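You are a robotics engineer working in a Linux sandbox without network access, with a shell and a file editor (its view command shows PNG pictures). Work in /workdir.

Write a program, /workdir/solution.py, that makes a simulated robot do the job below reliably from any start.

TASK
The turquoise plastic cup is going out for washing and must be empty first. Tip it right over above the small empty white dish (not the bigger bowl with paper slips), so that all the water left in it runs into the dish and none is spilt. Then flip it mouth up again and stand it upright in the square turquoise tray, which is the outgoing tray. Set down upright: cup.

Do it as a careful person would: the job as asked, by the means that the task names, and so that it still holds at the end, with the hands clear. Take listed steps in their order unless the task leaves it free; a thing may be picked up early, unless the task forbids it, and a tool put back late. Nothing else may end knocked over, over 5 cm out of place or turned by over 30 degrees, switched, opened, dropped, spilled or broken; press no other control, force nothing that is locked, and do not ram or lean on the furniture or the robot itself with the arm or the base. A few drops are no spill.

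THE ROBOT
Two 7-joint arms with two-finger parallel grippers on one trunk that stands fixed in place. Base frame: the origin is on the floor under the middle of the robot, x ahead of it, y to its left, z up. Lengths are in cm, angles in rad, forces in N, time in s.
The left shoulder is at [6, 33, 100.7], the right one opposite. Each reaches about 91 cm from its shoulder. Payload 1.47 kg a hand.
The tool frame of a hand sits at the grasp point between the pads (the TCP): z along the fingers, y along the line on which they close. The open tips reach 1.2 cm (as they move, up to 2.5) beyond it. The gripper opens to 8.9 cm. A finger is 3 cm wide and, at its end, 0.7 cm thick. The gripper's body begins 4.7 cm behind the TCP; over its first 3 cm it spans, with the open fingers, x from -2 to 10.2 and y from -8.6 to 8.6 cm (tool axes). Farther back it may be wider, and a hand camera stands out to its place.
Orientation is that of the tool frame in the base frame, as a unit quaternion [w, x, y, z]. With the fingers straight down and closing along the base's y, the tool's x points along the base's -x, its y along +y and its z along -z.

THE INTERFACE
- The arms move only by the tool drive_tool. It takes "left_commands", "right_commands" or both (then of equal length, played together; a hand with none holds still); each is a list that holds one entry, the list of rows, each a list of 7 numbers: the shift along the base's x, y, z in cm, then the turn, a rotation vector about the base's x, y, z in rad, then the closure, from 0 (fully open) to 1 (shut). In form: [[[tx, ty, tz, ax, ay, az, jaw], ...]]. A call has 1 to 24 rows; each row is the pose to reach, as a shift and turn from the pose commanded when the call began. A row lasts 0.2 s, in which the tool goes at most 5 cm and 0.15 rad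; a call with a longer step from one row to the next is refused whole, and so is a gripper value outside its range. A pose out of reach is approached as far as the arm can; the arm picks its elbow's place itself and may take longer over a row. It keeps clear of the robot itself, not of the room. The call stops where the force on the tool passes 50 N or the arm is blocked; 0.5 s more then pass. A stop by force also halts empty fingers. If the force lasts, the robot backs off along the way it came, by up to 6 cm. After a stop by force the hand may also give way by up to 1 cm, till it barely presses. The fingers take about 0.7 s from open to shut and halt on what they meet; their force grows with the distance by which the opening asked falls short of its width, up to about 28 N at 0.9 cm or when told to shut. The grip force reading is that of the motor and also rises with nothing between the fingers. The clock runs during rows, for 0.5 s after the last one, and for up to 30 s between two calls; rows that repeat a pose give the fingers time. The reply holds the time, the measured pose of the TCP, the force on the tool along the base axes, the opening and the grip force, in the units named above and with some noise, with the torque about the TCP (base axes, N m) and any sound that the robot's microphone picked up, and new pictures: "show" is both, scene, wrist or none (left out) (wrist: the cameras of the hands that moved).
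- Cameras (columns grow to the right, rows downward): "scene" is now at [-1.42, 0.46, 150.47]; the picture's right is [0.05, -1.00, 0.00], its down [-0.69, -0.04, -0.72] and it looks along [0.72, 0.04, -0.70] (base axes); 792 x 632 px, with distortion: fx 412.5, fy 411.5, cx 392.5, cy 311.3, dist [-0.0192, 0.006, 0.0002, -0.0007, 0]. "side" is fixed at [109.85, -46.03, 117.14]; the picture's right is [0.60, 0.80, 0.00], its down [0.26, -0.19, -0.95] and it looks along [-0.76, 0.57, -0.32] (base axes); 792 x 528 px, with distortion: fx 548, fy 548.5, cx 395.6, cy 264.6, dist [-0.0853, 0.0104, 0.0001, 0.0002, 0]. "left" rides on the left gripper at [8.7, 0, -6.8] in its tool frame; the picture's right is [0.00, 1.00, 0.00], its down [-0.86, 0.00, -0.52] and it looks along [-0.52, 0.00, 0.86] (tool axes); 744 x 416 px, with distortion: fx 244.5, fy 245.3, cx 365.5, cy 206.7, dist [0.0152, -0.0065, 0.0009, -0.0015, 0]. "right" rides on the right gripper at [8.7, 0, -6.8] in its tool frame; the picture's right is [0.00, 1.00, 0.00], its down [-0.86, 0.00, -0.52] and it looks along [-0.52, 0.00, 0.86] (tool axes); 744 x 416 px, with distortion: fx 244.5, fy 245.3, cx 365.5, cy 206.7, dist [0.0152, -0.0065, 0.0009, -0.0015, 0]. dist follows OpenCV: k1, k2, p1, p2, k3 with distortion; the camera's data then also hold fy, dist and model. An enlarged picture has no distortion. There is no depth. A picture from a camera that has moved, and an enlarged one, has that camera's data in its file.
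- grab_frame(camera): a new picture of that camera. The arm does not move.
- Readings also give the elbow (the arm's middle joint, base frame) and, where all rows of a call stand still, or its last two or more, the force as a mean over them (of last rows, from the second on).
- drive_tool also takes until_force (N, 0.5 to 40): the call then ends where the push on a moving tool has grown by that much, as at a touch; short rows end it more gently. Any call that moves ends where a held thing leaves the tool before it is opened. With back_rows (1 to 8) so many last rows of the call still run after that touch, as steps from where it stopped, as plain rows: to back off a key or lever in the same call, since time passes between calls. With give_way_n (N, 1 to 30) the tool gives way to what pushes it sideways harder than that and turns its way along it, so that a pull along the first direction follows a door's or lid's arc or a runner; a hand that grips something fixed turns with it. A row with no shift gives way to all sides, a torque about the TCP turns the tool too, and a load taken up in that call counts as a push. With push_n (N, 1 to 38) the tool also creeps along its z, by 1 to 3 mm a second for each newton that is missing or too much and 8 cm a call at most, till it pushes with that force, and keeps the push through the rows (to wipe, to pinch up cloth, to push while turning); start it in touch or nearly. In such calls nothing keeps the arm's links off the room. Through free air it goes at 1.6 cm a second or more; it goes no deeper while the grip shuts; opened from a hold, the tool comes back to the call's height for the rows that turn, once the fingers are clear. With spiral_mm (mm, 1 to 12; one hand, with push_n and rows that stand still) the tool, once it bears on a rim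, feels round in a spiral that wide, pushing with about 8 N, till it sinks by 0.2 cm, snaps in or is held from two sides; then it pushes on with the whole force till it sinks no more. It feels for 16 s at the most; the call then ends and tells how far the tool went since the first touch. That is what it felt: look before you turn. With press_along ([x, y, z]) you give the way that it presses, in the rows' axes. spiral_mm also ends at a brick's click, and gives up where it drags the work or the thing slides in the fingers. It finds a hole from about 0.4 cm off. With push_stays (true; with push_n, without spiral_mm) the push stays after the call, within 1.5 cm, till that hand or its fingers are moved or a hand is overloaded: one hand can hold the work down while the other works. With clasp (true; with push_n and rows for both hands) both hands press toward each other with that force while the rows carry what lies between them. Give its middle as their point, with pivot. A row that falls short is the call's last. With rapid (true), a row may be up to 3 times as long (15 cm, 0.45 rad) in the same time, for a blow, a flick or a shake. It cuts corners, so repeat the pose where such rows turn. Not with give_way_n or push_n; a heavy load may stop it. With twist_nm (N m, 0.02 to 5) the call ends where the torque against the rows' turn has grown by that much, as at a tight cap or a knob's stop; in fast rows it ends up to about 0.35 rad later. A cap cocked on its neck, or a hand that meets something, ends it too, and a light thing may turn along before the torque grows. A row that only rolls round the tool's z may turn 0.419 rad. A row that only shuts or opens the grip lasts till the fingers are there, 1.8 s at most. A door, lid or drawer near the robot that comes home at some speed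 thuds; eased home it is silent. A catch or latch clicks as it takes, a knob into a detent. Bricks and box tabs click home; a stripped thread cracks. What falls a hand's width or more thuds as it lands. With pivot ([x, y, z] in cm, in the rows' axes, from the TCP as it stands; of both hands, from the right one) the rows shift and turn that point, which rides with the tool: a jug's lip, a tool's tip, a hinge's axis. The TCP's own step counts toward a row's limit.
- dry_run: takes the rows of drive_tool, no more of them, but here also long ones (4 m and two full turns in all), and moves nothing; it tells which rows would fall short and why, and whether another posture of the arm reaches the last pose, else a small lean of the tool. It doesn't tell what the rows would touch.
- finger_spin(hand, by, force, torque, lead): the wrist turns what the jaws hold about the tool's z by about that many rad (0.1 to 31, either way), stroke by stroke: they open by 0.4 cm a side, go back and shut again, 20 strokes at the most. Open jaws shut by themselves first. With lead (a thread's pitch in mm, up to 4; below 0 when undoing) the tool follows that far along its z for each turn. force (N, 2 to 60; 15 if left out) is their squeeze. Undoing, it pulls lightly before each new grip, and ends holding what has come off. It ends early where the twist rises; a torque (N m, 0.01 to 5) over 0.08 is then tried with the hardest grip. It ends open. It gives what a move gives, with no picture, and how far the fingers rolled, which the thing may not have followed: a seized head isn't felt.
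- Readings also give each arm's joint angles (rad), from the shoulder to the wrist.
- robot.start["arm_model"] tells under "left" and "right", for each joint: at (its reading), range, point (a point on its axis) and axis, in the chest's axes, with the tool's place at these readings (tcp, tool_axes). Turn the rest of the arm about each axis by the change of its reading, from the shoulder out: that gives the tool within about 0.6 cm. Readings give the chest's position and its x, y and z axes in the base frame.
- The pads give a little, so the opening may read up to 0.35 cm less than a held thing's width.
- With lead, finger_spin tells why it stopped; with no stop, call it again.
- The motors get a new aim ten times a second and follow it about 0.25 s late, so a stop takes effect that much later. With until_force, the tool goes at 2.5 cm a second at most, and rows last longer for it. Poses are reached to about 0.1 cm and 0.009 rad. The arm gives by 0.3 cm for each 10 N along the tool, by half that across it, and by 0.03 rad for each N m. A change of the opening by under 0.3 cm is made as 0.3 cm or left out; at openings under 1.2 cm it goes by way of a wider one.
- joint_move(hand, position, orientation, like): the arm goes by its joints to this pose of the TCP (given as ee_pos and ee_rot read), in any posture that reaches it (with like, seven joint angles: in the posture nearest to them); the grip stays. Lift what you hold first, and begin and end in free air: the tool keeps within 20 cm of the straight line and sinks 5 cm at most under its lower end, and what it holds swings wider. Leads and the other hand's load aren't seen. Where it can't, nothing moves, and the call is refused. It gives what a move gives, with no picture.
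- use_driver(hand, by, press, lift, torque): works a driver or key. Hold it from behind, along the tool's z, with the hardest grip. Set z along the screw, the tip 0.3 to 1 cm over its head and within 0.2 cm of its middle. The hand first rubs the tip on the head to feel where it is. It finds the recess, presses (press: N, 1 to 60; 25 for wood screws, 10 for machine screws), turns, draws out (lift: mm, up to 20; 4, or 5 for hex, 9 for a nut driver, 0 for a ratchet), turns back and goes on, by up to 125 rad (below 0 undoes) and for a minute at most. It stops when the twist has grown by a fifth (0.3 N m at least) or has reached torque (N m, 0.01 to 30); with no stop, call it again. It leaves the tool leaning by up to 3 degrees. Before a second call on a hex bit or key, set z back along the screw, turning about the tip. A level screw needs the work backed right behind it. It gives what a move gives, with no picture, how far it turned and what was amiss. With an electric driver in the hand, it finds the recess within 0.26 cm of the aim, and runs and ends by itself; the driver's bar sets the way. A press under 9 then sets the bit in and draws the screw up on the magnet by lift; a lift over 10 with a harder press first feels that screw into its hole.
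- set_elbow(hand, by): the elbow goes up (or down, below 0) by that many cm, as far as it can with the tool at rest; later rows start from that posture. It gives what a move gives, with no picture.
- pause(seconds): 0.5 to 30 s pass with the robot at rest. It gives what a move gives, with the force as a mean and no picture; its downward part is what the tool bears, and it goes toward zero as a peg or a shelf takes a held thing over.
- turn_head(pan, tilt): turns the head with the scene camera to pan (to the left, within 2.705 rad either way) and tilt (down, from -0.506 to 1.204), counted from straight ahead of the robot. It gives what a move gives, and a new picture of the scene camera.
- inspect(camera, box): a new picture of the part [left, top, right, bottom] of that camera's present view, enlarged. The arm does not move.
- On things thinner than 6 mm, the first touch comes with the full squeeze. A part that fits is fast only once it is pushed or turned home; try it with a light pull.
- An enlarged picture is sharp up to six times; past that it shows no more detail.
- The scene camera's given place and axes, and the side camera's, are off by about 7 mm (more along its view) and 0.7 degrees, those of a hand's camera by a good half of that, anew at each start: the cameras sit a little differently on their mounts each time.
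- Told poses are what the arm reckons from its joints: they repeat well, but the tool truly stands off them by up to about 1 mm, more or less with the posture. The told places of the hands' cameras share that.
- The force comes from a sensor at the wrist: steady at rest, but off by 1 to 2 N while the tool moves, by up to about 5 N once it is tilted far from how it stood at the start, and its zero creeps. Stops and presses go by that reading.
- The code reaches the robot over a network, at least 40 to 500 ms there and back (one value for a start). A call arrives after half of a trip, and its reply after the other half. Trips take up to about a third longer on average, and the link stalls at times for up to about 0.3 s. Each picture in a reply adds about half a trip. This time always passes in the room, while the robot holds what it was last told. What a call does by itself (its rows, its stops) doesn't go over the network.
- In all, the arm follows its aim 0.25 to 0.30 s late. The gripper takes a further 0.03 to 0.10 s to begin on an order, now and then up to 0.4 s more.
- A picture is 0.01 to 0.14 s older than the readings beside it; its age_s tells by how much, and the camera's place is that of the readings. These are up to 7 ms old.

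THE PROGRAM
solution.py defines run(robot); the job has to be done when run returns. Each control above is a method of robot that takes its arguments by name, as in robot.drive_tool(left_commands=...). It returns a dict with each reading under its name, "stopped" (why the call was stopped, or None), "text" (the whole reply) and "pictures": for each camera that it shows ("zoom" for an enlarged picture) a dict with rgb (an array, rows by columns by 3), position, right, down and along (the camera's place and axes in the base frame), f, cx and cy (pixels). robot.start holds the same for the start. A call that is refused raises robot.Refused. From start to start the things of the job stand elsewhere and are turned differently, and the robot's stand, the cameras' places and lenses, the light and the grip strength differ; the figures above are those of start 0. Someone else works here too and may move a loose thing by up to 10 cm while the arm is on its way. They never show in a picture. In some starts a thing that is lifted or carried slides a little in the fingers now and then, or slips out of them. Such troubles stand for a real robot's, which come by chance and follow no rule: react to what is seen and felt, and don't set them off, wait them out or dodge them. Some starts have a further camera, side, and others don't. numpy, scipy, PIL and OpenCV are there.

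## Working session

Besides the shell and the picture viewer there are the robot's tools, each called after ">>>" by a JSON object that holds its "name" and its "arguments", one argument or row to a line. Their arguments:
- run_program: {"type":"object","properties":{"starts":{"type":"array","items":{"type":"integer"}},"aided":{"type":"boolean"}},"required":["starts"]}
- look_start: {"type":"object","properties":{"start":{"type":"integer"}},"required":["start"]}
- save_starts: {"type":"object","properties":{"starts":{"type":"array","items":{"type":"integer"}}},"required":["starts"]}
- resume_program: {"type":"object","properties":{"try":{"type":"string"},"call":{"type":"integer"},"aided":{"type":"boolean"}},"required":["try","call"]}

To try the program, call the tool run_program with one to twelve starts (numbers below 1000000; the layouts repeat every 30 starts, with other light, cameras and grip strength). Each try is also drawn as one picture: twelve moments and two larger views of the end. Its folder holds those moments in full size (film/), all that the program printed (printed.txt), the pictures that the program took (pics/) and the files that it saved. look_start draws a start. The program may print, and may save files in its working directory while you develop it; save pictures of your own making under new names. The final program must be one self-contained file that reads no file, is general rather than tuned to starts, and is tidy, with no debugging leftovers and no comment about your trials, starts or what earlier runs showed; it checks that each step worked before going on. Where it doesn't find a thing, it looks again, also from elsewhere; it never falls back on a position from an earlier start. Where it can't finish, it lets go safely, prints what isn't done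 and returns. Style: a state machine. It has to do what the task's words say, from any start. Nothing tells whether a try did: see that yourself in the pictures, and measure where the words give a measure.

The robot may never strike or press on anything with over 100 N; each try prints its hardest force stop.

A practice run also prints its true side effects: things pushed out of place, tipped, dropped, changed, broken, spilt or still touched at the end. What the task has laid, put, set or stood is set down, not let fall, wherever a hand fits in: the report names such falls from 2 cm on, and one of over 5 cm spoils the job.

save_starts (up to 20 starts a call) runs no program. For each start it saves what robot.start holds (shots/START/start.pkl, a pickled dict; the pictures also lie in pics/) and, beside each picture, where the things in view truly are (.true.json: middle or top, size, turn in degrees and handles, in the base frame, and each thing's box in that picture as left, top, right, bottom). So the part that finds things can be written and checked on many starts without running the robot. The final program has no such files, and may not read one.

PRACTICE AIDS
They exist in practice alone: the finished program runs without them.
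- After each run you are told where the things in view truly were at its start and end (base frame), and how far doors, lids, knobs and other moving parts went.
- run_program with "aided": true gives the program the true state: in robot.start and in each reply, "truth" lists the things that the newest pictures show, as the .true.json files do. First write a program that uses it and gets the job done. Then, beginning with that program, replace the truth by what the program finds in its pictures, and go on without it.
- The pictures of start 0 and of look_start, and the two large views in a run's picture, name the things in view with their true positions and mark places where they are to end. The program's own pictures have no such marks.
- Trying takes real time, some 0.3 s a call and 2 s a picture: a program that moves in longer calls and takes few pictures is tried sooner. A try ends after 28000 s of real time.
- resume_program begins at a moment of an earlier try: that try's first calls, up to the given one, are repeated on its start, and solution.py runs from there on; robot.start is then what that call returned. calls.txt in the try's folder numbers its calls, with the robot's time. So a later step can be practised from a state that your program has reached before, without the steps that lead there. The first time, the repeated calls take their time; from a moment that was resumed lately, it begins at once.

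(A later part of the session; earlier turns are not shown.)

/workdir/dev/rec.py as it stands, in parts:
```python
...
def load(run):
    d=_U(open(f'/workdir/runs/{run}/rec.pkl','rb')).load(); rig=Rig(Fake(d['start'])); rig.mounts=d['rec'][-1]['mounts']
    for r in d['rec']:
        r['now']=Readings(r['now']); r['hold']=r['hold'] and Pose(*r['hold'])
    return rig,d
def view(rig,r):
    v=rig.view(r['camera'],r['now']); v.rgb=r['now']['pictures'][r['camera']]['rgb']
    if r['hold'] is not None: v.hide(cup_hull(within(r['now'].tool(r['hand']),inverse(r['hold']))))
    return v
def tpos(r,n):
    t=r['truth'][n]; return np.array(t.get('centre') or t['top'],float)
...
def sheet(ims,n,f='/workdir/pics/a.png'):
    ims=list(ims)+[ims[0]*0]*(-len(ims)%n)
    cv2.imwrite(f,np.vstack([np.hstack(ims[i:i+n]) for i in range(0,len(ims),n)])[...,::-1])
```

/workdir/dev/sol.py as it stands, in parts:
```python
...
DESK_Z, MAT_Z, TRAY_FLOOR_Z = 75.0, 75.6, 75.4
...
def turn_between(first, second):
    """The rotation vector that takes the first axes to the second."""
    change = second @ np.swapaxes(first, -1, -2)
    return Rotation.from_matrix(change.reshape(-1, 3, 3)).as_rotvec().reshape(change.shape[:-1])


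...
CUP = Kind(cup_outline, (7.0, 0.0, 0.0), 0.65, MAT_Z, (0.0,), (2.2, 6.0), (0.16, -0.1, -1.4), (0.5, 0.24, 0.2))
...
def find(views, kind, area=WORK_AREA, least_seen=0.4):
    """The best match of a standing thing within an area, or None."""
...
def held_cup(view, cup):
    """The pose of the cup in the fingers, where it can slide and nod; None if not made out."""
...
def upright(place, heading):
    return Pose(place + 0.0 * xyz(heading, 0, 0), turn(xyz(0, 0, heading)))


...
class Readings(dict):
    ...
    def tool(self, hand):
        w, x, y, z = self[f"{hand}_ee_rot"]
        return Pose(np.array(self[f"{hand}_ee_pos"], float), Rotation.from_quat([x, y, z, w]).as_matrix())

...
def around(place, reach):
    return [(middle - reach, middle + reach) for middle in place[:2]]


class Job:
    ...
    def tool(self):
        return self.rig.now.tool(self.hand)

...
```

```bash
cd /workdir && cat src/e_job.py; cat dev/wrap.py; cat build.sh devbuild.sh dev/sum.sh
```

```text
# -------------------------------------------------------------------------- the job

KINDS = {"cup": CUP, "dish": DISH, "tray": TRAY}
FOOT_Z = {"cup": MAT_Z, "dish": MAT_Z, "tray": TRAY_FLOOR_Z}
FOOTPRINT = {"cup": 6.5, "dish": 7.0, "tray": 7.5}

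# Postures that look down on the desk: from above its middle, from nearer, from farther out.
LOOKOUTS = np.array([(0.27, 0.35, 0.0, 1.27, 0.0, 1.52, -2.87),
                     (0.25, -0.2, 0.0, 1.85, 0.0, 1.45, -2.89),
                     (0.25, 0.62, 0.0, 0.88, 0.0, 1.55, -2.89)])
TILTS = np.radians(np.r_[np.arange(4.0, 28.0, 4.0), np.arange(28.0, 124.0, 2.5), np.linspace(126.0, 180.0, 11)])
GRIP_WIDTHS = (5.6, 7.5)   # what the fingers read on the cup
MOVED = 1.5                # a thing seen this far from its place calls for a new plan
DRAIN_S = 3.0
TOUCH_N = 4.0
MOST_VISITS = 12           # of any one state, before the job is given up


def other(hand):
    return HANDS[1 - HANDS.index(hand)]


def around(place, reach):
    return [(middle - reach, middle + reach) for middle in place[:2]]


class Job:
    """The state machine.  Each state is a method that returns the next state, or None at the end."""

    def __init__(self, robot):
        self.rig = Rig(robot)
        self.places = {}      # where the things were last seen
        self.tray_axes = None
        self.biases = {}      # what a camera at rest misjudges a thing's place by
        self.desk = None
        self.hand = None      # the one at work; the other watches
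        self.way = None       # its plan
        self.hold = None      # its tool's pose in the cup's frame, while it has the cup
        self.target = None    # where it is to stand the cup
        self.emptied = self.delivered = False

    def run(self):
        state, visits = self.survey, Counter()
        while state is not None:
            visits[state] += 1
            if visits[state] > MOST_VISITS:
                state = self.give_up
            try:
                state = state()
            except Setback as setback:
                print(f"{state.__name__}: {setback}")
                state = self.recover

    # ---- what the states share

    @property
    def tool(self):
        return self.rig.now.tool(self.hand)

    @property
    def held(self):
        """The pose of the cup in the hand."""
        return within(self.tool, inverse(self.hold))

    def has_cup(self):
        return self.rig.closures[self.hand] == SHUT and GRIP_WIDTHS[0] < self.rig.now.width(self.hand) < GRIP_WIDTHS[1]

    def planner(self, hand):
        return Planner(self.rig.arms[hand], self.desk, self.places["dish"], self.places["tray"],
                       self.rig.arms[other(hand)].balls_at(WATCH))

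    def look(self, camera):
        """A new view.  The working hand's tells, too, how the cup now sits in its fingers."""
        view = self.rig.view(camera, self.rig.snap(camera))
        if self.hold is not None:
            if not self.has_cup():
                raise Setback("the cup has left the fingers")
            cup = held_cup(view, self.held) if camera == self.hand else None
            if cup is not None:
                self.hold = within(inverse(cup), self.tool)
            view.hide(cup_hull(self.held))
        return view

    def search(self, name, views, area=WORK_AREA, least_seen=0.4):
        """Look for one thing, with what could be mistaken for it or stand before it left out."""
        if name == "cup" and "tray" in self.places:
            views = [view.without(tray_hull(Pose(self.places["tray"], self.tray_axes))) for view in views]
        elif name != "cup" and "cup" in self.places and self.hold is None:
            views = [view.without(cup_hull(upright(self.places["cup"], 0.0))) for view in views]
        return find(views, KINDS[name], area, least_seen)

    def note(self, name, found):
        self.places[name] = xyz(*found.place[:2], FOOT_Z[name])
        if name == "tray":
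            self.tray_axes = found.axes

    def locate(self, *names):
        """Find things anew, with more cameras where one is hidden or seems to have moved.

        Returns for each how far it is from where it was, or None if no camera shows it.
        """
        views, found, open_names = {}, {}, names
        for camera in (self.hand, other(self.hand), "scene"):
            views[camera] = self.look(camera)
            for name in open_names:
                usable = [view if source == self.hand else view.shifted(-self.biases[source, name])
                          for source, view in views.items() if source == self.hand or (source, name) in self.biases]
                match = self.search(name, usable, around(self.places[name], 14.0), 0.55)
                if match is not None:
                    found[name] = match
            moves = {name: apart(match.place, self.places[name]) for name, match in found.items()}
            open_names = [name for name in names if moves.get(name, np.inf) > MOVED]
            if not open_names:
                break
        for name, match in found.items():
            self.note(name, match)
        return [moves.get(name) for name in names]

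    def grasp_pose(self):
        return within(upright(self.places["cup"], self.way["grasp_heading"]), self.way.hold)

    def tipped(self, tilt):
        way = self.way
        return pouring(self.places["dish"], way["pour_heading"], way["side"], way["aim"], self.hold, tilt)

    def tilt(self):
        return np.arccos(np.clip(self.held.axes[2, 2], -1.0, 1.0))

    def heading(self):
        return np.arctan2(self.held.axes[1, 0], self.held.axes[0, 0])

    def speed(self):
        return 0.8 if self.emptied else 0.45

    def park(self, hand):
        tool = self.rig.now.tool(hand)
        if tool.place[2] < HOVER_Z - 1.0:
            self.rig.move(hand, at_height(tool, HOVER_Z))
        self.rig.swing(hand, WATCH)

    def in_tray(self):
        return apart(self.places["cup"], self.places["tray"]) < TRAY_HALF - CUP_FOOT_R + 0.5

    # ---- the states

    def survey(self):
        """Find the three things and what else stands about, from one lookout after another."""
        rig = self.rig
        moments = {hand: [rig.snap(hand)] for hand in HANDS}
        for lookout in LOOKOUTS:
            views = []
            for hand in HANDS:
                rig.swing(hand, lookout)
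            for hand in HANDS:
                moments[hand] = [moments[hand][-1], rig.snap(hand)]
                if hand not in rig.mounts:
                    rig.mounts[hand] = mount_error([moment["pictures"][hand] for moment in moments[hand]],
                                                   moments[hand][0].tool(hand))
                views += [rig.view(hand, moment) for moment in moments[hand]]
            self.places = {}
            for name in ("tray", "cup", "dish"):
                found = self.search(name, views)
                if found is not None:
                    self.note(name, found)
            missing = [name for name in KINDS if name not in self.places]
            if not missing:
                self.desk = Desk(views, [(self.places[name], FOOTPRINT[name]) for name in KINDS])
                return self.take_watch
        print("Not found standing on the desk:", ", ".join(missing))
        return self.give_up

    def take_watch(self):
        """Park both arms, and learn how the things look from there and from the head."""
        for hand in HANDS:
            self.park(hand)
        if self.emptied and self.in_tray():
            self.delivered = True
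            return self.finish
        self.biases = {}
        for camera, most in (("left", 2.5), ("right", 2.5), ("scene", 5.5)):
            view = self.look(camera)
            for name, place in self.places.items():
                found = self.search(name, [view], around(place, most + 1.0))
                if found is not None and apart(found.place, place) < most:
                    self.biases[camera, name] = (found.place - place) * (1, 1, 0)
        return self.plan

    def rest_of_job(self, hand):
        """Ways for a hand to go on with the cup, wherever it will have fetched it."""
        planner = self.planner(hand)
        return planner.put(Ways.open(), self.places["tray"]).best(120) if self.emptied else planner.pour(Ways.open())

    def plan(self):
        """Choose the hand, and how it takes the cup so that it can do the rest."""
        ways = {}
        for hand in HANDS:
            planner = self.planner(hand)
            fetched = planner.fetch(self.rest_of_job(hand), self.places["cup"])
            ways[hand] = fetched.cheapest() if self.emptied else planner.finish(fetched)
        self.way = cheapest_of(ways.values())
        if self.way is None:
            print("Neither hand has a clear way.")
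            return self.give_up
        self.hand = next(hand for hand in HANDS if ways[hand] is self.way)
        return self.approach

    def approach(self):
        """Come down behind the cup and put the open fingers round it, looking at every stop."""
        rig, hand = self.rig, self.hand
        rig.swing(hand, self.way["entry"])
        cup, *others = self.locate("cup", "dish", "tray")
        if cup is None:
            raise Setback("the cup is not where it was")
        if max(move or 0.0 for move in (cup, *others)) > MOVED:
            return self.start_over
        rig.move(hand, stood_off(self.grasp_pose()))
        cup, = self.locate("cup")
        if cup is None or cup > MOVED:
            return self.start_over
        rig.move(hand, stood_off(self.grasp_pose()), 0.3)
        rig.move(hand, self.grasp_pose(), 0.35)
        return self.grasp

    def grasp(self):
        rig, hand = self.rig, self.hand
        cup, = self.locate("cup")
        if cup is not None and cup < 1.2:
            rig.move(hand, self.grasp_pose(), 0.2)
            rig.grip(hand, SHUT)
            if self.has_cup():
                self.hold = self.way.hold
                return self.lift
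            rig.grip(hand, OPEN)
        rig.move(hand, stood_off(self.tool), 0.4)
        raise Setback("the cup is not between the fingers")

    def lift(self):
        """Bring the cup upright to the height at which it is carried."""
        self.rig.move(self.hand, carrying(self.held.place, self.heading(), self.hold), 0.25)
        return self.route

    def route(self):
        """With the cup in hand, look at what comes next and plan the way there."""
        self.locate("tray" if self.emptied else "dish")
        if self.tilt() > 0.07 or self.held.place[2] < CARRY_Z - 1.5:
            return self.lift
        planner, ways = self.planner(self.hand), Ways.holding(self.hold, self.rig.now.joints(self.hand))
        if self.emptied:
            self.way, self.target = planner.put(ways, self.places["tray"]).cheapest(), self.places["tray"]
        else:
            self.way = planner.finish(planner.pour(ways))
        if self.way is None:
            return self.hand_over
        return self.carry_to_tray if self.emptied else self.carry_to_dish

    def carry_to_dish(self):
        self.rig.move(self.hand, self.tipped(0.0), self.speed())
        dish, = self.locate("dish")
        return self.route if (dish or 0.0) > MOVED else self.pour

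    def pour(self):
        """Tip the cup slowly right over, and let it drain."""
        self.rig.follow(self.hand, [self.tipped(tilt) for tilt in np.r_[0.0, TILTS]])
        self.rig.call("pause", seconds=DRAIN_S)
        if not self.has_cup() or self.tilt() < np.radians(165.0):
            raise Setback("the cup did not go right over")
        self.emptied = True
        return self.turn_up

    def turn_up(self):
        """Flip the cup mouth up again, the way it came."""
        tilts = np.linspace(self.tilt(), 0.0, int(self.tilt() / 0.09) + 2)
        self.rig.follow(self.hand, [self.tipped(tilt) for tilt in tilts])
        return self.route

    def carry_to_tray(self):
        self.rig.move(self.hand, carrying(self.target, self.way["put_heading"], self.hold), self.speed())
        tray, = self.locate("tray")
        self.target = self.places["tray"]
        return self.route if (tray or 0.0) > MOVED else self.set_down

    def hand_over(self):
        """Carry the cup to a bare spot of the mat from which a new hold can do the rest."""
        rests = {hand: self.rest_of_job(hand) for hand in HANDS}
        for spot in self.free_spots():
            if any(self.planner(hand).fetch(rests[hand], spot).count for hand in HANDS) and self.carry_to(spot):
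                return self.set_down
        print("There is no spot on the mat from which the cup can go on.")
        return self.give_up

    def free_spots(self):
        """Bare places on the mat, well apart, the likeliest to suit both hands first."""
        cells = self.desk.cells[::3, ::3].reshape(-1, 3)
        room = np.min([self.desk.lookup(self.desk.mat, cells) - 5.0, self.desk.lookup(self.desk.to_tall, cells) - 12.0,
                       apart(cells, self.places["dish"]) - 13.0, apart(cells, self.places["tray"]) - 14.0], axis=0)
        cells = cells[room > 0.0]
        spots = []
        for cell in cells[np.argsort(apart(cells, xyz(58.0, 0.0, 0.0)))]:
            if all(apart(cell, spot) > 7.0 for spot in spots):
                spots.append(cell)
        return spots[:10]

    def carry_to(self, spot):
        """Bring the cup over a spot, if there is a way."""
        way = self.planner(self.hand).put(Ways.holding(self.hold, self.rig.now.joints(self.hand)), spot).cheapest()
        if way is not None:
            self.way, self.target = way, spot
            self.rig.move(self.hand, carrying(spot, way["put_heading"], self.hold), self.speed())
            self.look(self.hand)
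        return way is not None

    def set_down(self):
        """Lower the cup until it is felt to stand, and not on a rim."""
        rig, hand = self.rig, self.hand
        standing = within(upright(self.target, self.way["put_heading"]), self.hold)
        rig.move(hand, at_height(standing, standing.place[2] + 4.5), 0.3)
        gaps = np.r_[np.arange(4.0, 1.2, -0.5), np.arange(1.2, -1.9, -0.2)]
        touched = rig.drive(hand, [at_height(standing, standing.place[2] + gap) for gap in gaps], until_force=TOUCH_N)
        if not touched or not self.has_cup() or self.tool.place[2] > standing.place[2] + 1.4:
            raise Setback("the cup did not come to stand")
        return self.release

    def release(self):
        """Let go, draw back and rise."""
        self.places["cup"], self.hold = xyz(*self.held.place[:2], MAT_Z), None
        self.rig.grip(self.hand, OPEN)
        self.rig.move(self.hand, stood_off(self.tool), 0.4)
        self.rig.move(self.hand, at_height(self.tool, HOVER_Z))
        return self.check

    def check(self):
        """See that the cup stands where it was put."""
        cup, tray = self.locate("cup", "tray")
        if cup is None:
            raise Setback("the cup is not seen standing")
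        self.delivered = self.emptied and self.in_tray()
        return self.finish if self.delivered else self.start_over

    def start_over(self):
        self.park(self.hand)
        return self.plan

    def recover(self):
        """After a setback, go on with the cup if it is still held, else look for it afresh."""
        if self.hold is not None and self.has_cup():
            return self.turn_up if self.tilt() > 0.5 else self.lift
        self.hold = None
        if self.hand is not None:
            self.rig.grip(self.hand, OPEN)
            self.park(self.hand)
        return self.survey

    def give_up(self):
        """Stand the cup down if it is still held, and get the hands clear."""
        try:
            if self.hold is not None and self.has_cup():
                if self.tilt() > 0.5:
                    self.turn_up()
                self.lift()
                if any(self.carry_to(spot) for spot in self.free_spots()):
                    self.set_down()
                    self.release()
            if self.hold is None:
                for hand in HANDS:
                    self.park(hand)
        except Setback as setback:
            print(f"give_up: {setback}")
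        print("Not done: the cup is not standing in the tray" + ("." if self.emptied else ", and it is not emptied."))

    def finish(self):
        self.park(self.hand)
        print("Done: the cup was emptied into the dish and stands in the tray.")


def run(robot):
    Job(robot).run()


# ======== development wrapper (not part of the final program)
import pickle as _pk, time as _tm, traceback as _tb
np.set_printoptions(precision=2, suppress=True, linewidth=220)
_SLIDE = False; _LOG = []; _REC = []; _TR = {}
def _l(*a): _LOG.append(" ".join(str(x) for x in a))
_NAMES = {"brush water cup": "cup", "white sorting dish": "dish", "scrap tray": "tray"}
def _truth(reply, tag):
    for t in reply.get("truth") or []:
        n = _NAMES.get(t.get("name"))
        if n and ("centre" in t or "top" in t):
            p = np.array(t.get("centre") or t["top"], float)
            if n in _TR and n != "cup" and np.linalg.norm(p[:2] - _TR[n][0][:2]) > 0.5: _l("   !! MOVED", n, _TR[n][0], p, tag)
            _TR[n] = (p, t)
_call = Rig.call
def _call2(self, control, **k):
    try: r = _call(self, control, **k)
    except Setback as e: _l("   REFUSED", control, e); raise
    job = self.job; now = self.now
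    if control == "grab_frame":
        _truth(now, k["camera"])
        _REC.append(dict(camera=k["camera"], now={a: b for a, b in now.items() if a != "text"}, hold=job.hold and tuple(job.hold), hand=job.hand,
                         places=dict(job.places), mounts=dict(self.mounts), state=job.state_name, truth={n: v[1] for n, v in _TR.items()}))
    else:
        h = k.get("hand") or next((x for x in HANDS if x + "_commands" in k), job.hand)
        _l("     ", control, h, "t", now.get("time_s"), now[h + "_ee_pos"], now.joints(h), "w", now.width(h), now[h + "_finger_force"], "F", now[h + "_contact_force"], r or "",
           *[v for a, v in now.items() if "sound" in a or "heard" in a])
        if _SLIDE and job.state_name in ("pour", "turn_up") and now.get("truth") is not None:
            q = self.robot.grab_frame(camera=h); _truth(q, "x"); t = now.tool(h); c = _TR["cup"]
            _l("   cup in tool", (c[0] - t.place) @ t.axes, "tilt true", c[1].get("tilt"), "est %.0f" % np.degrees(job.tilt()), {a: b for a, b in c[1].items() if a not in ("name", "box", "size", "centre", "yaw", "tilt")})
    return r
Rig.call = _call2
def _state(name):
    f = getattr(Job, name)
    def g(self):
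        self.state_name = name; t0 = _tm.process_time(); _l(name.upper())
        try: r = f(self)
        except Setback as e: _l("   SETBACK", e); raise
        if name in ("plan", "route", "hand_over") and self.way is not None:
            w = self.way
            _l("   way", self.hand, "cpu %.1f" % (_tm.process_time() - t0), "cost %.2f" % w["cost"], "pitch %.0f" % np.degrees(np.arcsin(-w["hold_axes"][2, 2])),
               *["%s %.0f" % (k, np.degrees(w[k])) for k in ("grasp_heading", "pour_heading", "put_heading") if k in w], *["%s %s" % (k, w[k]) for k in ("side", "aim", "entry", "before") if k in w])
        if name in ("survey", "take_watch"):
            _l("   places", *["%s %s" % (n, p[:2] if n not in _TR else p[:2] - _TR[n][0][:2]) for n, p in self.places.items()], self.rig.mounts if name == "survey" else {k: v[:2] for k, v in self.biases.items()})
        return r
    g.__name__ = name
    setattr(Job, name, g)
for _n in "survey take_watch plan approach grasp lift route carry_to_dish pour turn_up carry_to_tray hand_over set_down release check start_over recover give_up finish".split():
    _state(_n)
_locate = Job.locate
def _locate2(self, *names, **k):
    n0 = len(_REC); r = _locate(self, *names, **k)
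    _l("   locate", [x["camera"] for x in _REC[n0:]], *["%s moved %s at %s err %s;" % (n, m if m is None else "%.2f" % m, self.places[n][:2], self.places[n][:2] - _TR[n][0][:2] if n in _TR else "") for n, m in zip(names, r)])
    if self.hold is not None:
        c = self.held; mid = c.place + 0.5 * CUP_HEIGHT * c.axes[:, 2]
        _l("   hold", self.hold.place, "pitch %.1f" % np.degrees(np.arcsin(-self.hold.axes[2, 2])), *(("err", mid - _TR["cup"][0], {a: b for a, b in _TR["cup"][1].items() if a not in ("name", "box", "size", "centre")}) if "cup" in _TR else ()))
    return r
Job.locate = _locate2
def run(robot):
    job = Job(robot); job.rig.job = job; job.state_name = ""
    _truth(robot.start, "start")
    try: job.run()
    except Exception: print(_tb.format_exc()[-900:]); _l(_tb.format_exc())
    open("log.txt", "w").write("\n".join(_LOG) + "\n")
    _pk.dump(dict(start={a: b for a, b in robot.start.items() if a != "pictures"}, rec=_REC, desk=job.desk and job.desk.__dict__), open("rec.pkl", "wb"))
#!/bin/bash
cd /workdir; cat src/[a-z]_*.py > ${1:-solution.py}
#!/bin/bash
cd /workdir; ./build.sh dev/sol.py; cat dev/sol.py dev/wrap.py > solution.py; python3 -m py_compile solution.py
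#!/bin/bash
for d in /workdir/runs/$1_start*; do echo "== $(basename $d): $(grep -E '^[A-Z_]+$' $d/log.txt | cut -c1-9 | tr 'A-Z\n' 'a-z ' | sed 's/survey take_watc plan approach grasp lift route carry_to_ pour turn_up route carry_to_ set_down release check finish/PLAIN/')"; grep -E "MOVED|SETBACK|REFUSED|Traceback|None" $d/log.txt | cut -c1-${2:-170} | head -${3:-8}; done
```

```bash
cd /workdir && ls runs | tail -40; cat dev/rec.py dev/wid.py; python3 dev/wid.py 008; python3 dev/wid.py 007
```

```text
003_start0
004_start0
005_start13
005_start15
005_start16
005_start18
005_start19
005_start2
005_start21
005_start23
005_start28
005_start4
005_start6
005_start9
006_start0
007_start1
007_start13
007_start15
007_start4
008_start10
008_start11
008_start12
008_start14
008_start16
008_start2
008_start3
008_start5
008_start6
008_start7
008_start8
008_start9
import sys,pickle,glob,time; sys.path.insert(0,'/workdir/dev'); sys.path.insert(0,'/workdir')
from sol import *
import sol
np.set_printoptions(precision=2,suppress=True,linewidth=220)
class Fake:
    def __init__(s,start): s.start=start
class _U(pickle.Unpickler):
    def find_class(s,m,n):
        return getattr(sol,n) if n in('Pose','Readings','Ways') else super().find_class(m,n)
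def load(run):
    d=_U(open(f'/workdir/runs/{run}/rec.pkl','rb')).load(); rig=Rig(Fake(d['start'])); rig.mounts=d['rec'][-1]['mounts']
    for r in d['rec']:
        r['now']=Readings(r['now']); r['hold']=r['hold'] and Pose(*r['hold'])
    return rig,d
def view(rig,r):
    v=rig.view(r['camera'],r['now']); v.rgb=r['now']['pictures'][r['camera']]['rgb']
    if r['hold'] is not None: v.hide(cup_hull(within(r['now'].tool(r['hand']),inverse(r['hold']))))
    return v
def tpos(r,n):
    t=r['truth'][n]; return np.array(t.get('centre') or t['top'],float)
def crop(v,p,half=60,scale=3,img=None):
    u=v.project(np.array(p,float)).round().astype(int); im=np.pad(v.rgb if img is None else img,((300,300),(300,300),(0,0)))
    u=np.clip(u,-200,[v.rgb.shape[1]+200,v.rgb.shape[0]+200])+300
    return cv2.resize(im[u[1]-half:u[1]+half,u[0]-half:u[0]+half],None,fx=scale,fy=scale,interpolation=cv2.INTER_CUBIC)
def sheet(ims,n,f='/workdir/pics/a.png'):
    ims=list(ims)+[ims[0]*0]*(-len(ims)%n)
    cv2.imwrite(f,np.vstack([np.hstack(ims[i:i+n]) for i in range(0,len(ims),n)])[...,::-1])
import sys,glob,re
for d in sorted(glob.glob(f'/workdir/runs/{sys.argv[1]}_start*'),key=lambda d:int(d.split('start')[1])):
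    o=[];st=''
    for l in open(d+'/log.txt'):
        if re.match(r'^[A-Z_]+$',l.strip()):
            st=l.strip(); 
            if st in('POUR','TURN_UP','CARRY_TO_TRAY','RELEASE','HAND_OVER'): o.append('|'+st[0]+st[-1])
        m=re.search(r'drive_tool.* w ([0-9.]+) ([0-9.]+)',l)
        if m and float(m[1])<8: o.append('%.2f/%.0f'%(float(m[1]),float(m[2])))
        m=re.search(r'hold \[ ?(\S+) +(\S+) +(\S+) *\] pitch (\S+)',l)
        if m: o.append('<%.1f,%.1f,%.0f>'%(float(m[1]),float(m[3]),float(m[4])))
    if len(o)>3: print(d.split('/')[-1],' '.join(o))
008_start3 6.89/28 6.89/28 <-0.2,5.7,13> 6.89/28 <-0.3,5.7,14> |PR 6.89/28 6.89/27 6.89/27 |TP 6.89/28 6.89/28 <-0.2,5.7,14> |CY 6.89/28 <-0.2,5.7,17> 6.89/28 6.89/27 |RE
008_start5 6.91/27 6.91/26 <-0.4,5.8,15> 6.91/27 <-0.4,5.7,13> |PR 6.91/26 6.78/24 6.78/24 |TP 6.78/24 6.72/21 <-0.4,5.1,12> |CY 6.59/24 <-0.3,4.6,11> 6.59/24 6.59/24 |RE
008_start6 6.80/29 6.80/28 <-0.3,5.8,16> 6.80/28 <-0.3,5.8,16> |PR 6.80/28 6.80/27 6.80/27 |TP 6.55/27 6.55/27 <-0.5,4.7,14> |CY 6.48/25 <-0.7,4.2,15> 6.48/25 6.48/26 |RE
008_start7 6.96/27 6.96/27 <-0.3,5.9,14> 6.96/28 <-0.4,5.9,14> |PR 6.96/28 6.96/27 6.96/27 |TP 6.96/28 6.96/27 <-0.3,5.8,13> |CY 6.96/28 <-0.2,5.8,19> 6.96/28 6.96/27 |RE
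008_start8 6.80/28 6.80/27 <-0.3,5.6,13> 6.71/24 <-0.4,5.2,14> |PR 6.71/26 6.71/25 6.71/24 |TP 6.64/23 6.64/22 <-0.4,4.9,16> |CY 6.51/25 6.45/23 <-0.3,3.7,20> 6.45/24 6.45/24 |RE
008_start10 6.97/28 6.99/28 <-0.2,5.9,13> 6.99/28 <-0.3,5.9,13> |PR 6.99/28 6.89/26 6.89/26 |TP 6.89/26 6.89/26 <-0.3,5.8,14> |CY 0.00/23 7.07/27 7.07/27 <-0.6,6.3,14> |CY 7.07/28 <-0.6,6.4,16> 7.07/28 7.07/27 |RE
008_start11 6.97/28 6.97/28 <-0.5,5.8,15> 6.97/28 <-0.3,5.8,13> |PR 6.97/28 6.88/26 6.88/26 |TP 6.88/26 6.88/26 <-0.5,5.5,14> |CY 6.88/25 <-0.5,5.5,17> 6.88/26 6.88/25 |RE
008_start12 6.90/21 6.90/22 <-0.2,5.5,16> 6.90/21 <-0.1,5.5,14> |PR 6.90/20 6.90/21 6.90/20 |TP 6.90/20 6.90/20 <-0.1,5.5,14> |CY 6.90/21 <-0.1,5.5,16> 6.90/21 6.90/20 |RE
008_start14 6.89/28 6.89/28 <-0.2,5.8,14> 6.89/28 6.89/27 <-0.3,5.7,13> |PR 6.89/28 6.89/27 6.89/27 |TP 6.89/27 6.89/27 <-0.4,5.7,14> |CY 6.89/27 <-0.5,5.8,20> 6.89/27 6.89/27 |RE
008_start16 6.92/28 6.92/28 <-0.3,5.7,15> 6.92/27 <-0.3,5.7,14> |PR 6.92/28 6.80/24 6.63/26 |TP 6.52/23 6.44/27 <-0.6,4.2,15> |HR 6.44/27 6.44/27 6.44/27 |RE 6.92/28 6.84/26 <-0.4,5.8,15> |CY 6.69/27 <-0.6,5.2,15> 6.69/27 6.69/28 |RE
007_start1 6.78/26 6.85/26 <-0.0,6.2,7> 6.85/26 <-0.1,6.2,8> 6.85/26 <-0.1,6.2,8> |PR 6.85/26 6.78/25 6.78/26 |TP 6.72/24 6.72/24 <-0.1,5.6,8> |CY 6.69/24 <-0.2,5.4,10> 6.69/23 6.69/23 |RE
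007_start4 6.84/28 6.84/28 <-0.3,5.9,14> 6.84/27 <-0.3,5.9,14> |PR 6.84/27 6.84/27 6.84/27 |TP 6.84/27 6.84/27 <-0.3,5.9,14> |CY 6.84/28 <-0.3,5.8,15> 6.84/27 6.84/27 |RE
007_start13 6.96/28 6.88/26 <-0.3,5.6,16> 6.88/26 <-0.3,5.5,14> |PR 6.88/26 6.88/25 6.88/25 |TP 6.88/25 6.88/26 <-0.3,5.5,14> |CY 6.88/25 <-0.2,5.5,19> 6.88/26 6.88/26 |RE
007_start15 6.80/28 6.80/28 <-0.4,5.9,14> 6.80/28 <-0.3,5.9,14> |PR 6.80/28 6.80/27 6.80/27 |TP 6.71/26 6.71/25 <-0.4,5.5,13> |CY 6.64/23 6.64/24 <-0.4,5.1,15> 6.64/23 6.64/23 |RE
```

```bash
cd /workdir && cat runs/*_start8/log.txt | cut -c1-220 | head -120; ls runs/007_start8 runs/007_start8/film
```

```text
SURVEY
      joint_move left t 2.8 [61.13, 17.67, 107.84] [ 0.25  0.35  0.03  1.26 -0.01  1.52 -2.87] w 8.89 0.0 F [0.1, -0.1, 0.2] 
      joint_move right t 4.7 [61.22, -17.71, 107.83] [ 0.26  0.36  0.02  1.26 -0.01  1.52 -2.87] w 8.89 0.0 F [0.0, 0.1, 0.0] 
   places tray [-0.08 -0.12] cup [-0.12  0.  ] dish [-0.21 -0.02] {'left': array([ 0.61, -0.2 , -0.14,  0.  ]), 'right': array([ 0.03, -0.51,  0.2 ,  0.  ])}
TAKE_WATCH
      joint_move left t 14.2 [36.96, 31.44, 117.25] [-0.18 -0.85  0.01  2.28  0.3   1.34  2.43] w 8.89 0.0 F [-0.5, 0.6, 0.8] 
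      joint_move right t 21.0 [36.94, -31.46, 117.15] [-0.18 -0.85  0.02  2.28  0.3   1.34  2.43] w 8.89 0.0 F [0.3, 0.4, -0.2] 
   places tray [-0.08 -0.12] cup [-0.12  0.  ] dish [-0.21 -0.02] {('left', 'tray'): array([0.29, 0.11]), ('left', 'cup'): array([-0.12,  0.76]), ('left', 'dish'): array([0.05, 0.15]), ('right', 'tray'): array([0.19, 0.2
PLAN
   way left cpu 3.6 cost 3.52 pitch 15 grasp_heading 7 pour_heading 36 put_heading -27 side 1.0 aim [0.  1.3] entry [ 0.71  0.   -0.02  2.21 -1.84  0.81  2.21] before [ 0.76  1.04  0.1   1.11 -2.29  0.48  2.35]
APPROACH
      joint_move left t 28.7 [50.37, 34.27, 111.45] [ 0.23 -0.42  0.02  2.24 -0.75  1.06  2.31] w 8.89 0.1 F [0.0, 1.0, -0.4] 
      joint_move left t 31.1 [58.34, 6.23, 104.97] [ 0.61  0.01  0.07  2.21 -1.84  0.82  2.21] w 8.89 0.0 F [-0.8, 2.4, 0.6] 
   locate ['left'] cup moved 0.52 at [67.86  7.61] err [0.36 0.21]; dish moved 0.65 at [85.76 24.39] err [0.36 0.29]; tray moved 0.34 at [ 65.76 -26.69] err [ 0.26 -0.09];
      drive_tool left t 34.2 [58.86, 6.48, 83.95] [ 0.7   0.48  0.02  2.2  -2.14  1.03  2.74] w 8.89 0.0 F [-1.0, 2.3, 0.7] 
   locate ['left'] cup moved 0.20 at [68.06  7.62] err [0.56 0.22];
      drive_tool left t 35.8 [59.08, 6.47, 83.97] [ 0.69  0.48  0.02  2.19 -2.14  1.02  2.73] w 8.89 0.0 F [-0.7, 2.4, 0.9] 
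      drive_tool left t 38.6 [67.68, 7.57, 81.55] [ 0.59  0.69 -0.02  1.92 -2.25  0.92  2.72] w 8.89 0.0 F [-0.9, 2.5, 0.6] 
GRASP
   locate ['left', 'right'] cup moved 0.13 at [67.94  7.55] err [0.44 0.15];
      drive_tool left t 40.8 [67.46, 7.44, 81.69] [ 0.59  0.68 -0.02  1.93 -2.25  0.92  2.73] w 8.89 0.2 F [-0.8, 2.1, 0.4] 
      drive_tool left t 42.3 [67.46, 7.46, 81.65] [ 0.59  0.68 -0.02  1.93 -2.25  0.92  2.73] w 6.8 27.8 F [-0.7, 2.3, 0.4] 
LIFT
      drive_tool left t 44.9 [67.5, 7.41, 87.4] [ 0.58  0.54 -0.02  1.96 -2.19  0.86  2.62] w 6.8 27.3 F [-0.8, 2.6, -0.5] 
ROUTE
   locate ['left'] dish moved 0.06 at [85.82 24.36] err [0.42 0.26];
   hold [-0.26 -0.1   5.6 ] pitch 13.0 err [0.2  0.14 0.34] {'yaw': 136.0, 'tilt': 0, 'foot_top_z': [81.4, 90.0]}
   way left cpu 0.4 cost 4.22 pitch 13 pour_heading 44 put_heading -27 side 1.0 aim [0. 0.] before [ 0.77  1.06  0.1   1.09 -2.34  0.51  2.4 ]
CARRY_TO_DISH
      drive_tool left t 50.4 [83.92, 25.97, 86.37] [ 0.36  1.04 -0.08  1.18 -1.63  1.    2.2 ] w 6.71 24.5 F [-0.1, 1.9, -1.3] 
   locate ['left', 'right', 'scene'] dish moved None at [85.82 24.36] err [0.42 0.26];
   hold [-0.37 -0.06  5.24] pitch 13.7 err [0.15 0.17 0.28] {'yaw': 172.0, 'tilt': 1, 'foot_top_z': [80.8, 89.4]}
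POUR
      drive_tool left t 57.2 [82.45, 29.12, 87.92] [ 0.42  0.99 -0.21  1.33 -1.74  1.03  1.22] w 6.71 25.5 F [-0.2, 2.2, -1.5] 
      drive_tool left t 62.6 [84.48, 25.83, 88.74] [ 0.51  1.21 -0.3   1.08 -1.75  1.18  0.26] w 6.71 24.8 F [-0.1, 2.5, -1.1] 
      drive_tool left t 65.6 [86.01, 23.72, 93.63] [ 0.53  1.27 -0.36  0.92 -1.72  1.22 -0.83] w 6.71 24.5 F [0.0, 2.7, -0.9] 
      pause left t 69.4 [86.0, 23.68, 93.62] [ 0.53  1.27 -0.36  0.92 -1.72  1.22 -0.83] w 6.71 25.0 F [0.0, 2.6, -1.0] 
TURN_UP
      drive_tool left t 74.9 [82.52, 29.09, 87.96] [ 0.42  0.99 -0.21  1.32 -1.72  1.02  1.18] w 6.64 22.7 F [-0.1, 2.1, -1.1] 
      drive_tool left t 78.3 [83.84, 25.9, 86.0] [ 0.38  1.06 -0.11  1.17 -1.59  0.99  2.19] w 6.64 22.3 F [-0.3, 2.2, -0.8] 
ROUTE
   locate ['left', 'right'] tray moved 0.41 at [ 65.36 -26.73] err [-0.14 -0.13];
   hold [-0.38 -0.05  4.91] pitch 16.5 err [0.2  0.22 0.26] {'yaw': 173.0, 'tilt': 0, 'foot_top_z': [80.8, 89.4]}
   way left cpu 0.4 cost 4.81 pitch 17 put_heading -23 before [ 0.8   1.07  0.08  1.09 -2.13  0.52  2.26]
CARRY_TO_TRAY
      drive_tool left t 82.8 [74.38, -0.38, 86.18] [ 0.64  0.86 -0.02  1.48 -1.94  0.83  2.38] w 6.51 24.7 F [-0.7, 2.4, 0.1] 
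      drive_tool left t 86.0 [64.99, -26.64, 86.35] [ 0.77  1.07  0.12  1.09 -2.16  0.53  2.25] w 6.45 23.4 F [-1.3, 2.0, 1.1] 
   locate ['left', 'right', 'scene'] tray moved None at [ 65.36 -26.73] err [-0.14 -0.13];
   hold [-0.3  -0.12  3.72] pitch 19.7 err [0.09 0.07 0.4 ] {'yaw': 105.0, 'tilt': 4, 'foot_top_z': [81.9, 91.1]}
SET_DOWN
      drive_tool left t 89.2 [65.01, -26.67, 83.62] [ 0.76  1.13  0.14  1.04 -2.09  0.51  2.16] w 6.45 24.1 F [-1.1, 2.1, 0.8] 
      drive_tool left t 92.6 [65.08, -26.82, 79.87] [ 0.77  1.22  0.13  0.97 -2.15  0.52  2.24] w 6.45 23.5 F [-0.7, 2.0, 2.0] stopped in row 13 (left hand): the force on the tool changed by as much as was asked; the com
RELEASE
      drive_tool left t 94.3 [65.08, -26.71, 79.82] [ 0.77  1.22  0.13  0.98 -2.15  0.52  2.24] w 8.91 0.0 F [-1.0, 2.2, 0.4] 
      drive_tool left t 96.9 [57.24, -23.38, 82.81] [ 0.83  0.86  0.12  1.51 -2.25  0.67  2.47] w 8.91 0.1 F [-1.2, 2.2, 0.4] 
      drive_tool left t 99.7 [57.22, -23.44, 104.99] [ 0.76  0.51  0.17  1.53 -1.78  0.52  1.91] w 8.91 0.1 F [-1.2, 2.2, -0.2] 
CHECK
   !! MOVED tray [ 65.5 -26.6  76.5] [ 57.2 -23.5 100.7] left
   locate ['left', 'right', 'scene'] cup moved None at [ 65.42 -26.84] err [ 8.22 -3.04]; tray moved None at [ 65.36 -26.73] err [ 8.16 -3.23];
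   SETBACK the cup is not seen standing
RECOVER
      drive_tool left t 102.6 [57.18, -23.42, 104.97] [ 0.76  0.51  0.17  1.53 -1.78  0.52  1.91] w 8.91 0.1 F [-1.0, 2.1, -0.2] 
      joint_move left t 105.5 [60.0, 21.66, 118.41] [ 0.3  -0.17  0.09  1.9  -0.75  0.93  2.18] w 8.89 0.0 F [-0.1, 1.3, -0.8] 
      joint_move left t 107.8 [37.02, 31.35, 117.2] [-0.18 -0.85  0.02  2.28  0.3   1.33  2.44] w 8.89 0.0 F [-0.4, 0.7, -0.4]  thud, thud
SURVEY
   !! MOVED tray [ 57.2 -23.5 101.8] [ 40.7  29.2 117.7] left
   !! MOVED tray [ 40.7  29.2 117.7] [ 39.7  29.7 117.5] left
   !! MOVED tray [ 39.7  29.7 117.5] [ 40.7  29.2 117.7] right
   !! MOVED tray [ 40.7  29.2 117.7] [ 39.8  29.7 117.5] right
      joint_move left t 116.2 [61.11, 17.75, 107.86] [ 0.21  0.35  0.08  1.27 -0.03  1.52 -2.85] w 8.91 0.1 F [0.2, -0.1, -0.7]  thud, thud
      joint_move right t 123.1 [61.19, -17.76, 107.82] [ 0.22  0.35  0.07  1.27 -0.02  1.52 -2.86] w 8.89 0.0 F [0.2, 0.3, -0.4]  thud, thud
   !! MOVED tray [ 39.8  29.7 117.5] [ 65.1  17.7 106.3] left
   !! MOVED tray [ 65.1  17.7 106.3] [ 64.1  17.7 106.7] left
   !! MOVED tray [ 64.1  17.7 106.7] [ 65.1  17.7 106.3] right
   !! MOVED tray [ 65.1  17.7 106.3] [ 64.1  17.7 106.7] right
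      joint_move left t 126.8 [47.5, 22.34, 111.08] [ 0.25 -0.19  0.    1.84  0.    1.45 -2.89] w 8.91 0.1 F [0.7, 0.2, -1.0]  thud, thud
      joint_move right t 129.2 [47.41, -22.37, 111.1] [ 0.18 -0.2   0.06  1.85  0.01  1.45 -2.9 ] w 8.89 0.0 F [0.0, 0.3, 0.0]  thud, thud
   !! MOVED tray [ 64.1  17.7 106.7] [ 51.5  22.3 109.7] left
   !! MOVED tray [ 51.5  22.3 109.7] [ 50.4  22.3 110.1] left
   !! MOVED tray [ 50.4  22.3 110.1] [ 51.5  22.3 109.7] right
   !! MOVED tray [ 51.5  22.3 109.7] [ 50.4  22.3 110.1] right
      joint_move left t 133.6 [68.67, 17.02, 107.82] [ 0.24  0.62  0.02  0.87 -0.01  1.56 -2.88] w 8.91 0.1 F [-0.1, 0.3, -1.0]  thud, thud
      joint_move right t 136.5 [68.74, -17.0, 107.79] [ 0.24  0.61  0.01  0.89 -0.01  1.54 -2.88] w 8.89 0.0 F [0.3, 0.5, -0.3]  thud, thud
   !! MOVED tray [ 50.4  22.3 110.1] [ 72.8  16.9 106.6] left
   !! MOVED tray [ 72.8  16.9 106.6] [ 71.7  16.9 106.9] left
   !! MOVED tray [ 71.7  16.9 106.9] [ 72.8  16.9 106.6] right
   !! MOVED tray [ 72.8  16.9 106.6] [ 71.7  16.9 106.9] right
   places dish [-0.25 -0.05] {'left': array([ 0.61, -0.2 , -0.14,  0.  ]), 'right': array([ 0.03, -0.51,  0.2 ,  0.  ])}
GIVE_UP
      joint_move left t 144.7 [36.94, 31.47, 117.3] [-0.19 -0.85  0.02  2.28  0.3   1.34  2.43] w 8.91 0.0 F [-0.5, 1.0, -0.4]  thud, thud
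      joint_move right t 151.6 [36.93, -31.53, 117.19] [-0.18 -0.85  0.01  2.28  0.3   1.34  2.43] w 8.89 0.0 F [0.5, 0.8, -0.2]  thud, thudls: cannot access 'runs/007_start8': No such file or directory
ls: cannot access 'runs/007_start8/film': No such file or directory
```

```bash
cd /workdir && cat > dev/t20.py <<'E'
from rec import *
ims=[]
for run in sorted(glob.glob('/workdir/runs/00[78]_start*')):
    run=run.split('/')[-1]; rig,d=load(run); n=0
    for r in d['rec']:
        if r['state']=='grasp' and r['camera']==r['hand']:
            v=view(rig,r); p=r['places']['cup']; t=tpos(r,'cup'); o=[]
            for ls in (0.55,0.4,0.25):
                f=find([v],CUP,around(p,3.0),ls); o.append('None' if f is None else '%s %.2f'%(f.place[:2]-t[:2],f.score))
            h=held_cup(v,upright(p,0.0*p[0]+np.arctan2(*r['now'].tool(r['hand']).axes[1::-1,2])))
            print(run,'prev',p[:2]-t[:2],o,'held',None if h is None else h.place-(t[0],t[1],MAT_Z))
            n+=1
            if n==1 and len(ims)<12: 
                im=v.rgb.copy(); im[v.clear==0]=im[v.clear==0]*0.6+(90,0,0); ims.append(im[100:416,150:590])
            if n>=2: break
sheet(ims,4)
E
cd dev && python3 t20.py
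```

```text
007_start1 prev [-0.18  0.27] ['None', 'None', '[-0.06  0.4 ] 0.74'] held [-0.17 -0.14  0.27]
007_start13 prev [ 0.31 -0.29] ['None', '[ 0.32 -0.25] 0.70', '[ 0.32 -0.25] 0.82'] held [ 0.08 -0.06  0.24]
007_start15 prev [-0.34  0.01] ['None', 'None', '[-0.21  0.03] 0.73'] held [ 0.01 -0.36  0.11]
007_start4 prev [0.1  0.22] ['None', '[0.09 0.17] 0.73', '[0.09 0.17] 0.86'] held [-0.24 -0.04  0.21]
008_start10 prev [0.39 0.23] ['None', '[0.23 0.14] 0.67', '[0.23 0.14] 0.85'] held [-0.09  0.05  0.27]
008_start10 prev [-0.19  0.31] ['None', 'None', '[-0.1   0.23] 0.87'] held [ 0.03  0.13 -0.29]
008_start11 prev [ 0.02 -0.18] ['None', '[ 0.17 -0.22] 0.67', '[ 0.17 -0.22] 0.85'] held [-0.13 -0.18  0.17]
008_start12 prev [ 0.51 -0.81] ['None', '[ 0.24 -0.59] 0.73', '[ 0.24 -0.59] 0.86'] held [-0.12 -0.03  0.45]
008_start14 prev [ 0.25 -0.01] ['None', '[ 0.35 -0.04] 0.67', '[ 0.35 -0.04] 0.85'] held [ 0.02 -0.25  0.28]
008_start16 prev [ 0.21 -0.09] ['None', '[ 0.13 -0.15] 0.85', '[ 0.13 -0.15] 0.88'] held [-0.17 -0.16  0.22]
008_start16 prev [0.13 0.17] ['None', '[0.07 0.01] 0.85', '[0.07 0.01] 0.88'] held [-0.08 -0.2   0.18]
008_start2 prev [0.34 0.12] ['None', 'None', '[0.34 0.  ] 0.83'] held [-0.36 -0.65  0.42]
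008_start2 prev [0.34 0.14] ['None', 'None', '[0.32 0.04] 0.83'] held [-0.31 -0.6   0.38]
008_start3 prev [ 0.14 -0.05] ['None', '[ 0.14 -0.16] 0.73', '[ 0.15 -0.16] 0.81'] held [0.04 0.2  0.28]
008_start5 prev [ 0.44 -0.26] ['None', '[ 0.31 -0.13] 0.67', '[ 0.31 -0.13] 0.79'] held [0.08 0.18 0.31]
008_start6 prev [ 0.22 -0.01] ['None', '[ 0.2  -0.06] 0.79', '[ 0.2  -0.06] 0.87'] held [-0.23 -0.25  0.27]
008_start7 prev [0.14 0.27] ['None', '[0.08 0.19] 0.79', '[0.08 0.19] 0.87'] held [-0.18  0.12  0.17]
008_start8 prev [0.56 0.22] ['None', '[0.48 0.21] 0.77', '[0.48 0.21] 0.84'] held [-0.07  0.07  0.39]
008_start9 prev [-0.13  0.17] ['None', '[-0.12  0.1 ] 0.73', '[-0.12  0.1 ] 0.86'] held [-0.33 -0.19  0.21]
008_start9 prev [-0.12  0.22] ['None', '[-0.09  0.12] 0.67', '[-0.09  0.12] 0.85'] held [-0.35 -0.24  0.23]
```

View /workdir/pics/a.png

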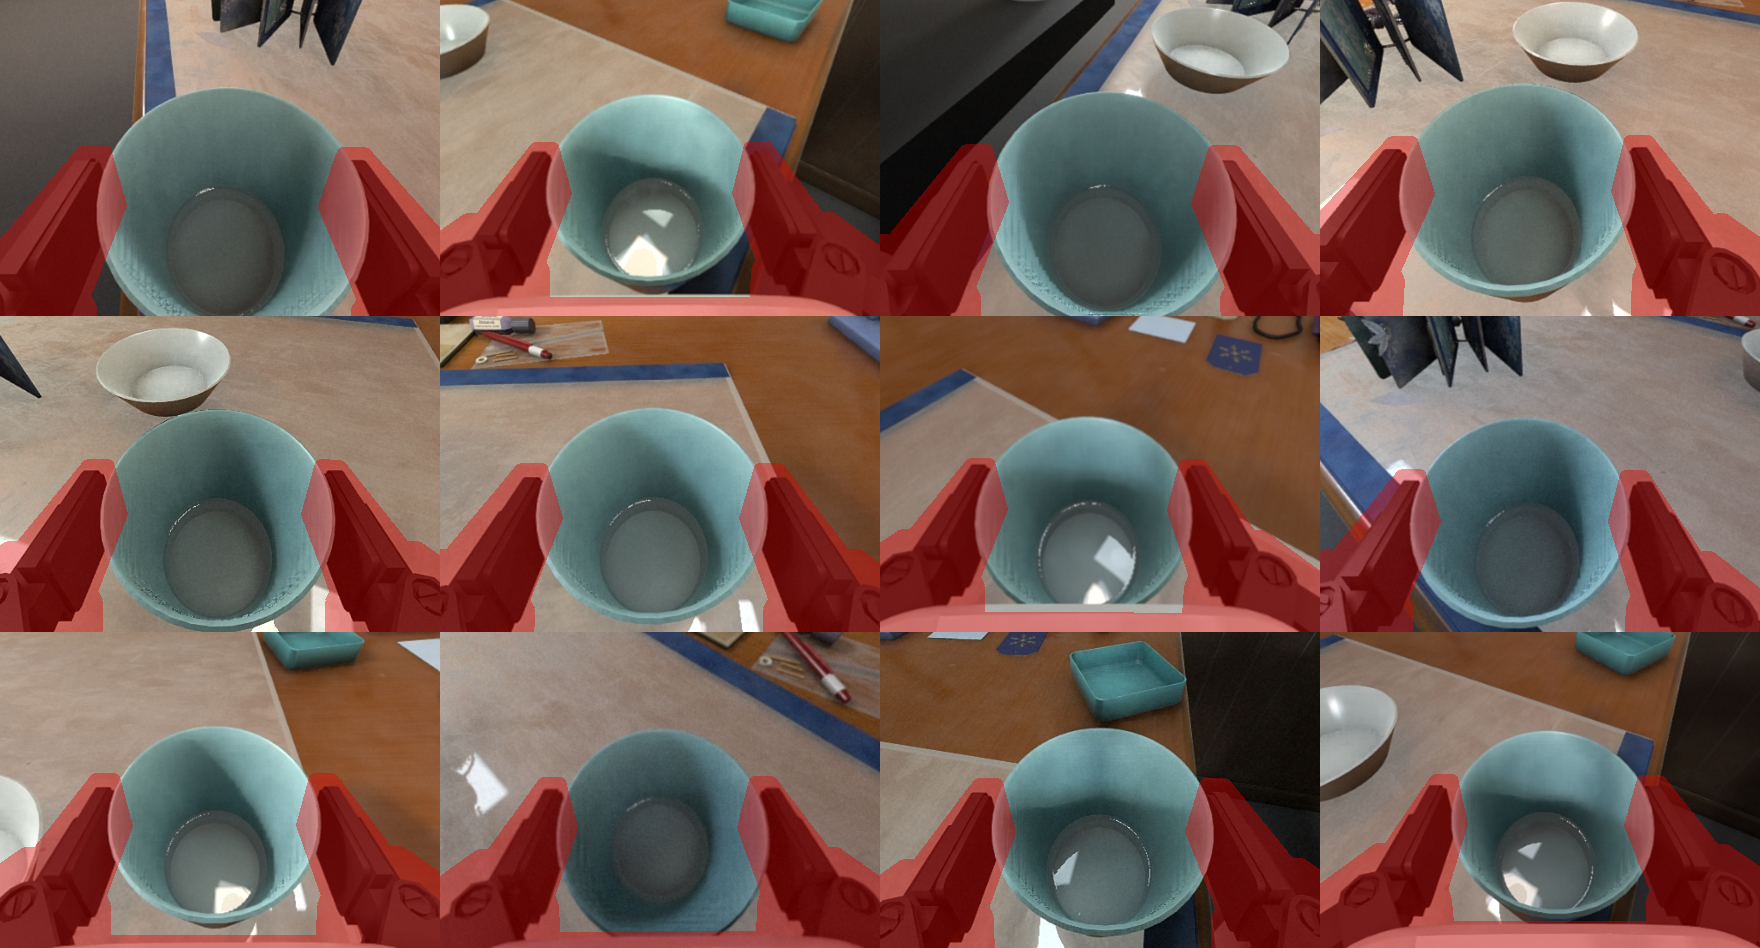

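```bash
cd /workdir && cat > dev/t21.py <<'E'
from rec import *
fr=[]
for run in sorted(glob.glob('/workdir/runs/00[78]_start*')):
    run=run.split('/')[-1]; rig,d=load(run)
    for r in d['rec']:
        if r['state']=='grasp' and r['camera']==r['hand']:
            fr.append((view(rig,r),r)); break
print(fr[0][1]['truth']['cup'])
for R,H in ((3.58,8.5),(3.64,8.5),(3.68,8.5),(3.72,8.5),(3.64,8.6),(3.68,8.6)):
    sol.CUP_RIM_R=R; sol.CUP_HEIGHT=H; E=[]
    for v,r in fr:
        p=r['places']['cup']; t=tpos(r,'cup'); c=upright(p,np.arctan2(*r['now'].tool(r['hand']).axes[1::-1,2]))
        h=held_cup(v,c); f=find([v],CUP,around(p,3.0),0.25)
        top=h.place+H*h.axes[:,2]
        E.append([*((top-(t[0],t[1],MAT_Z+H))@c.axes),np.degrees(turn_between(c.axes,h.axes)@c.axes[:,1]),*((f.place-t)@c.axes)[:2]])
    print(R,H,np.mean(E,0),np.std(E,0))
E
cd dev && python3 t21.py
```

```text
{'name': 'brush water cup', 'centre': [50.0, 17.8, 79.9], 'size': [7.2, 7.0, 8.5], 'yaw': 27.0, 'tilt': 0, 'foot_top_z': [75.6, 84.1]}
3.58 8.5 [ 0.13 -0.    0.26  2.14  0.25  0.02] [0.11 0.14 0.08 1.36 0.15 0.16]
3.64 8.5 [0.2  0.   0.14 2.25 0.22 0.  ] [0.12 0.14 0.08 1.35 0.14 0.15]Traceback (most recent call last):
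  File "/workdir/dev/t21.py", line 15, in <module>
    E.append([*((top-(t[0],t[1],MAT_Z+H))@c.axes),np.degrees(turn_between(c.axes,h.axes)@c.axes[:,1]),*((f.place-t)@c.axes)[:2]])
                                                                                                         ^^^^^^^
AttributeError: 'NoneType' object has no attribute 'place'
```

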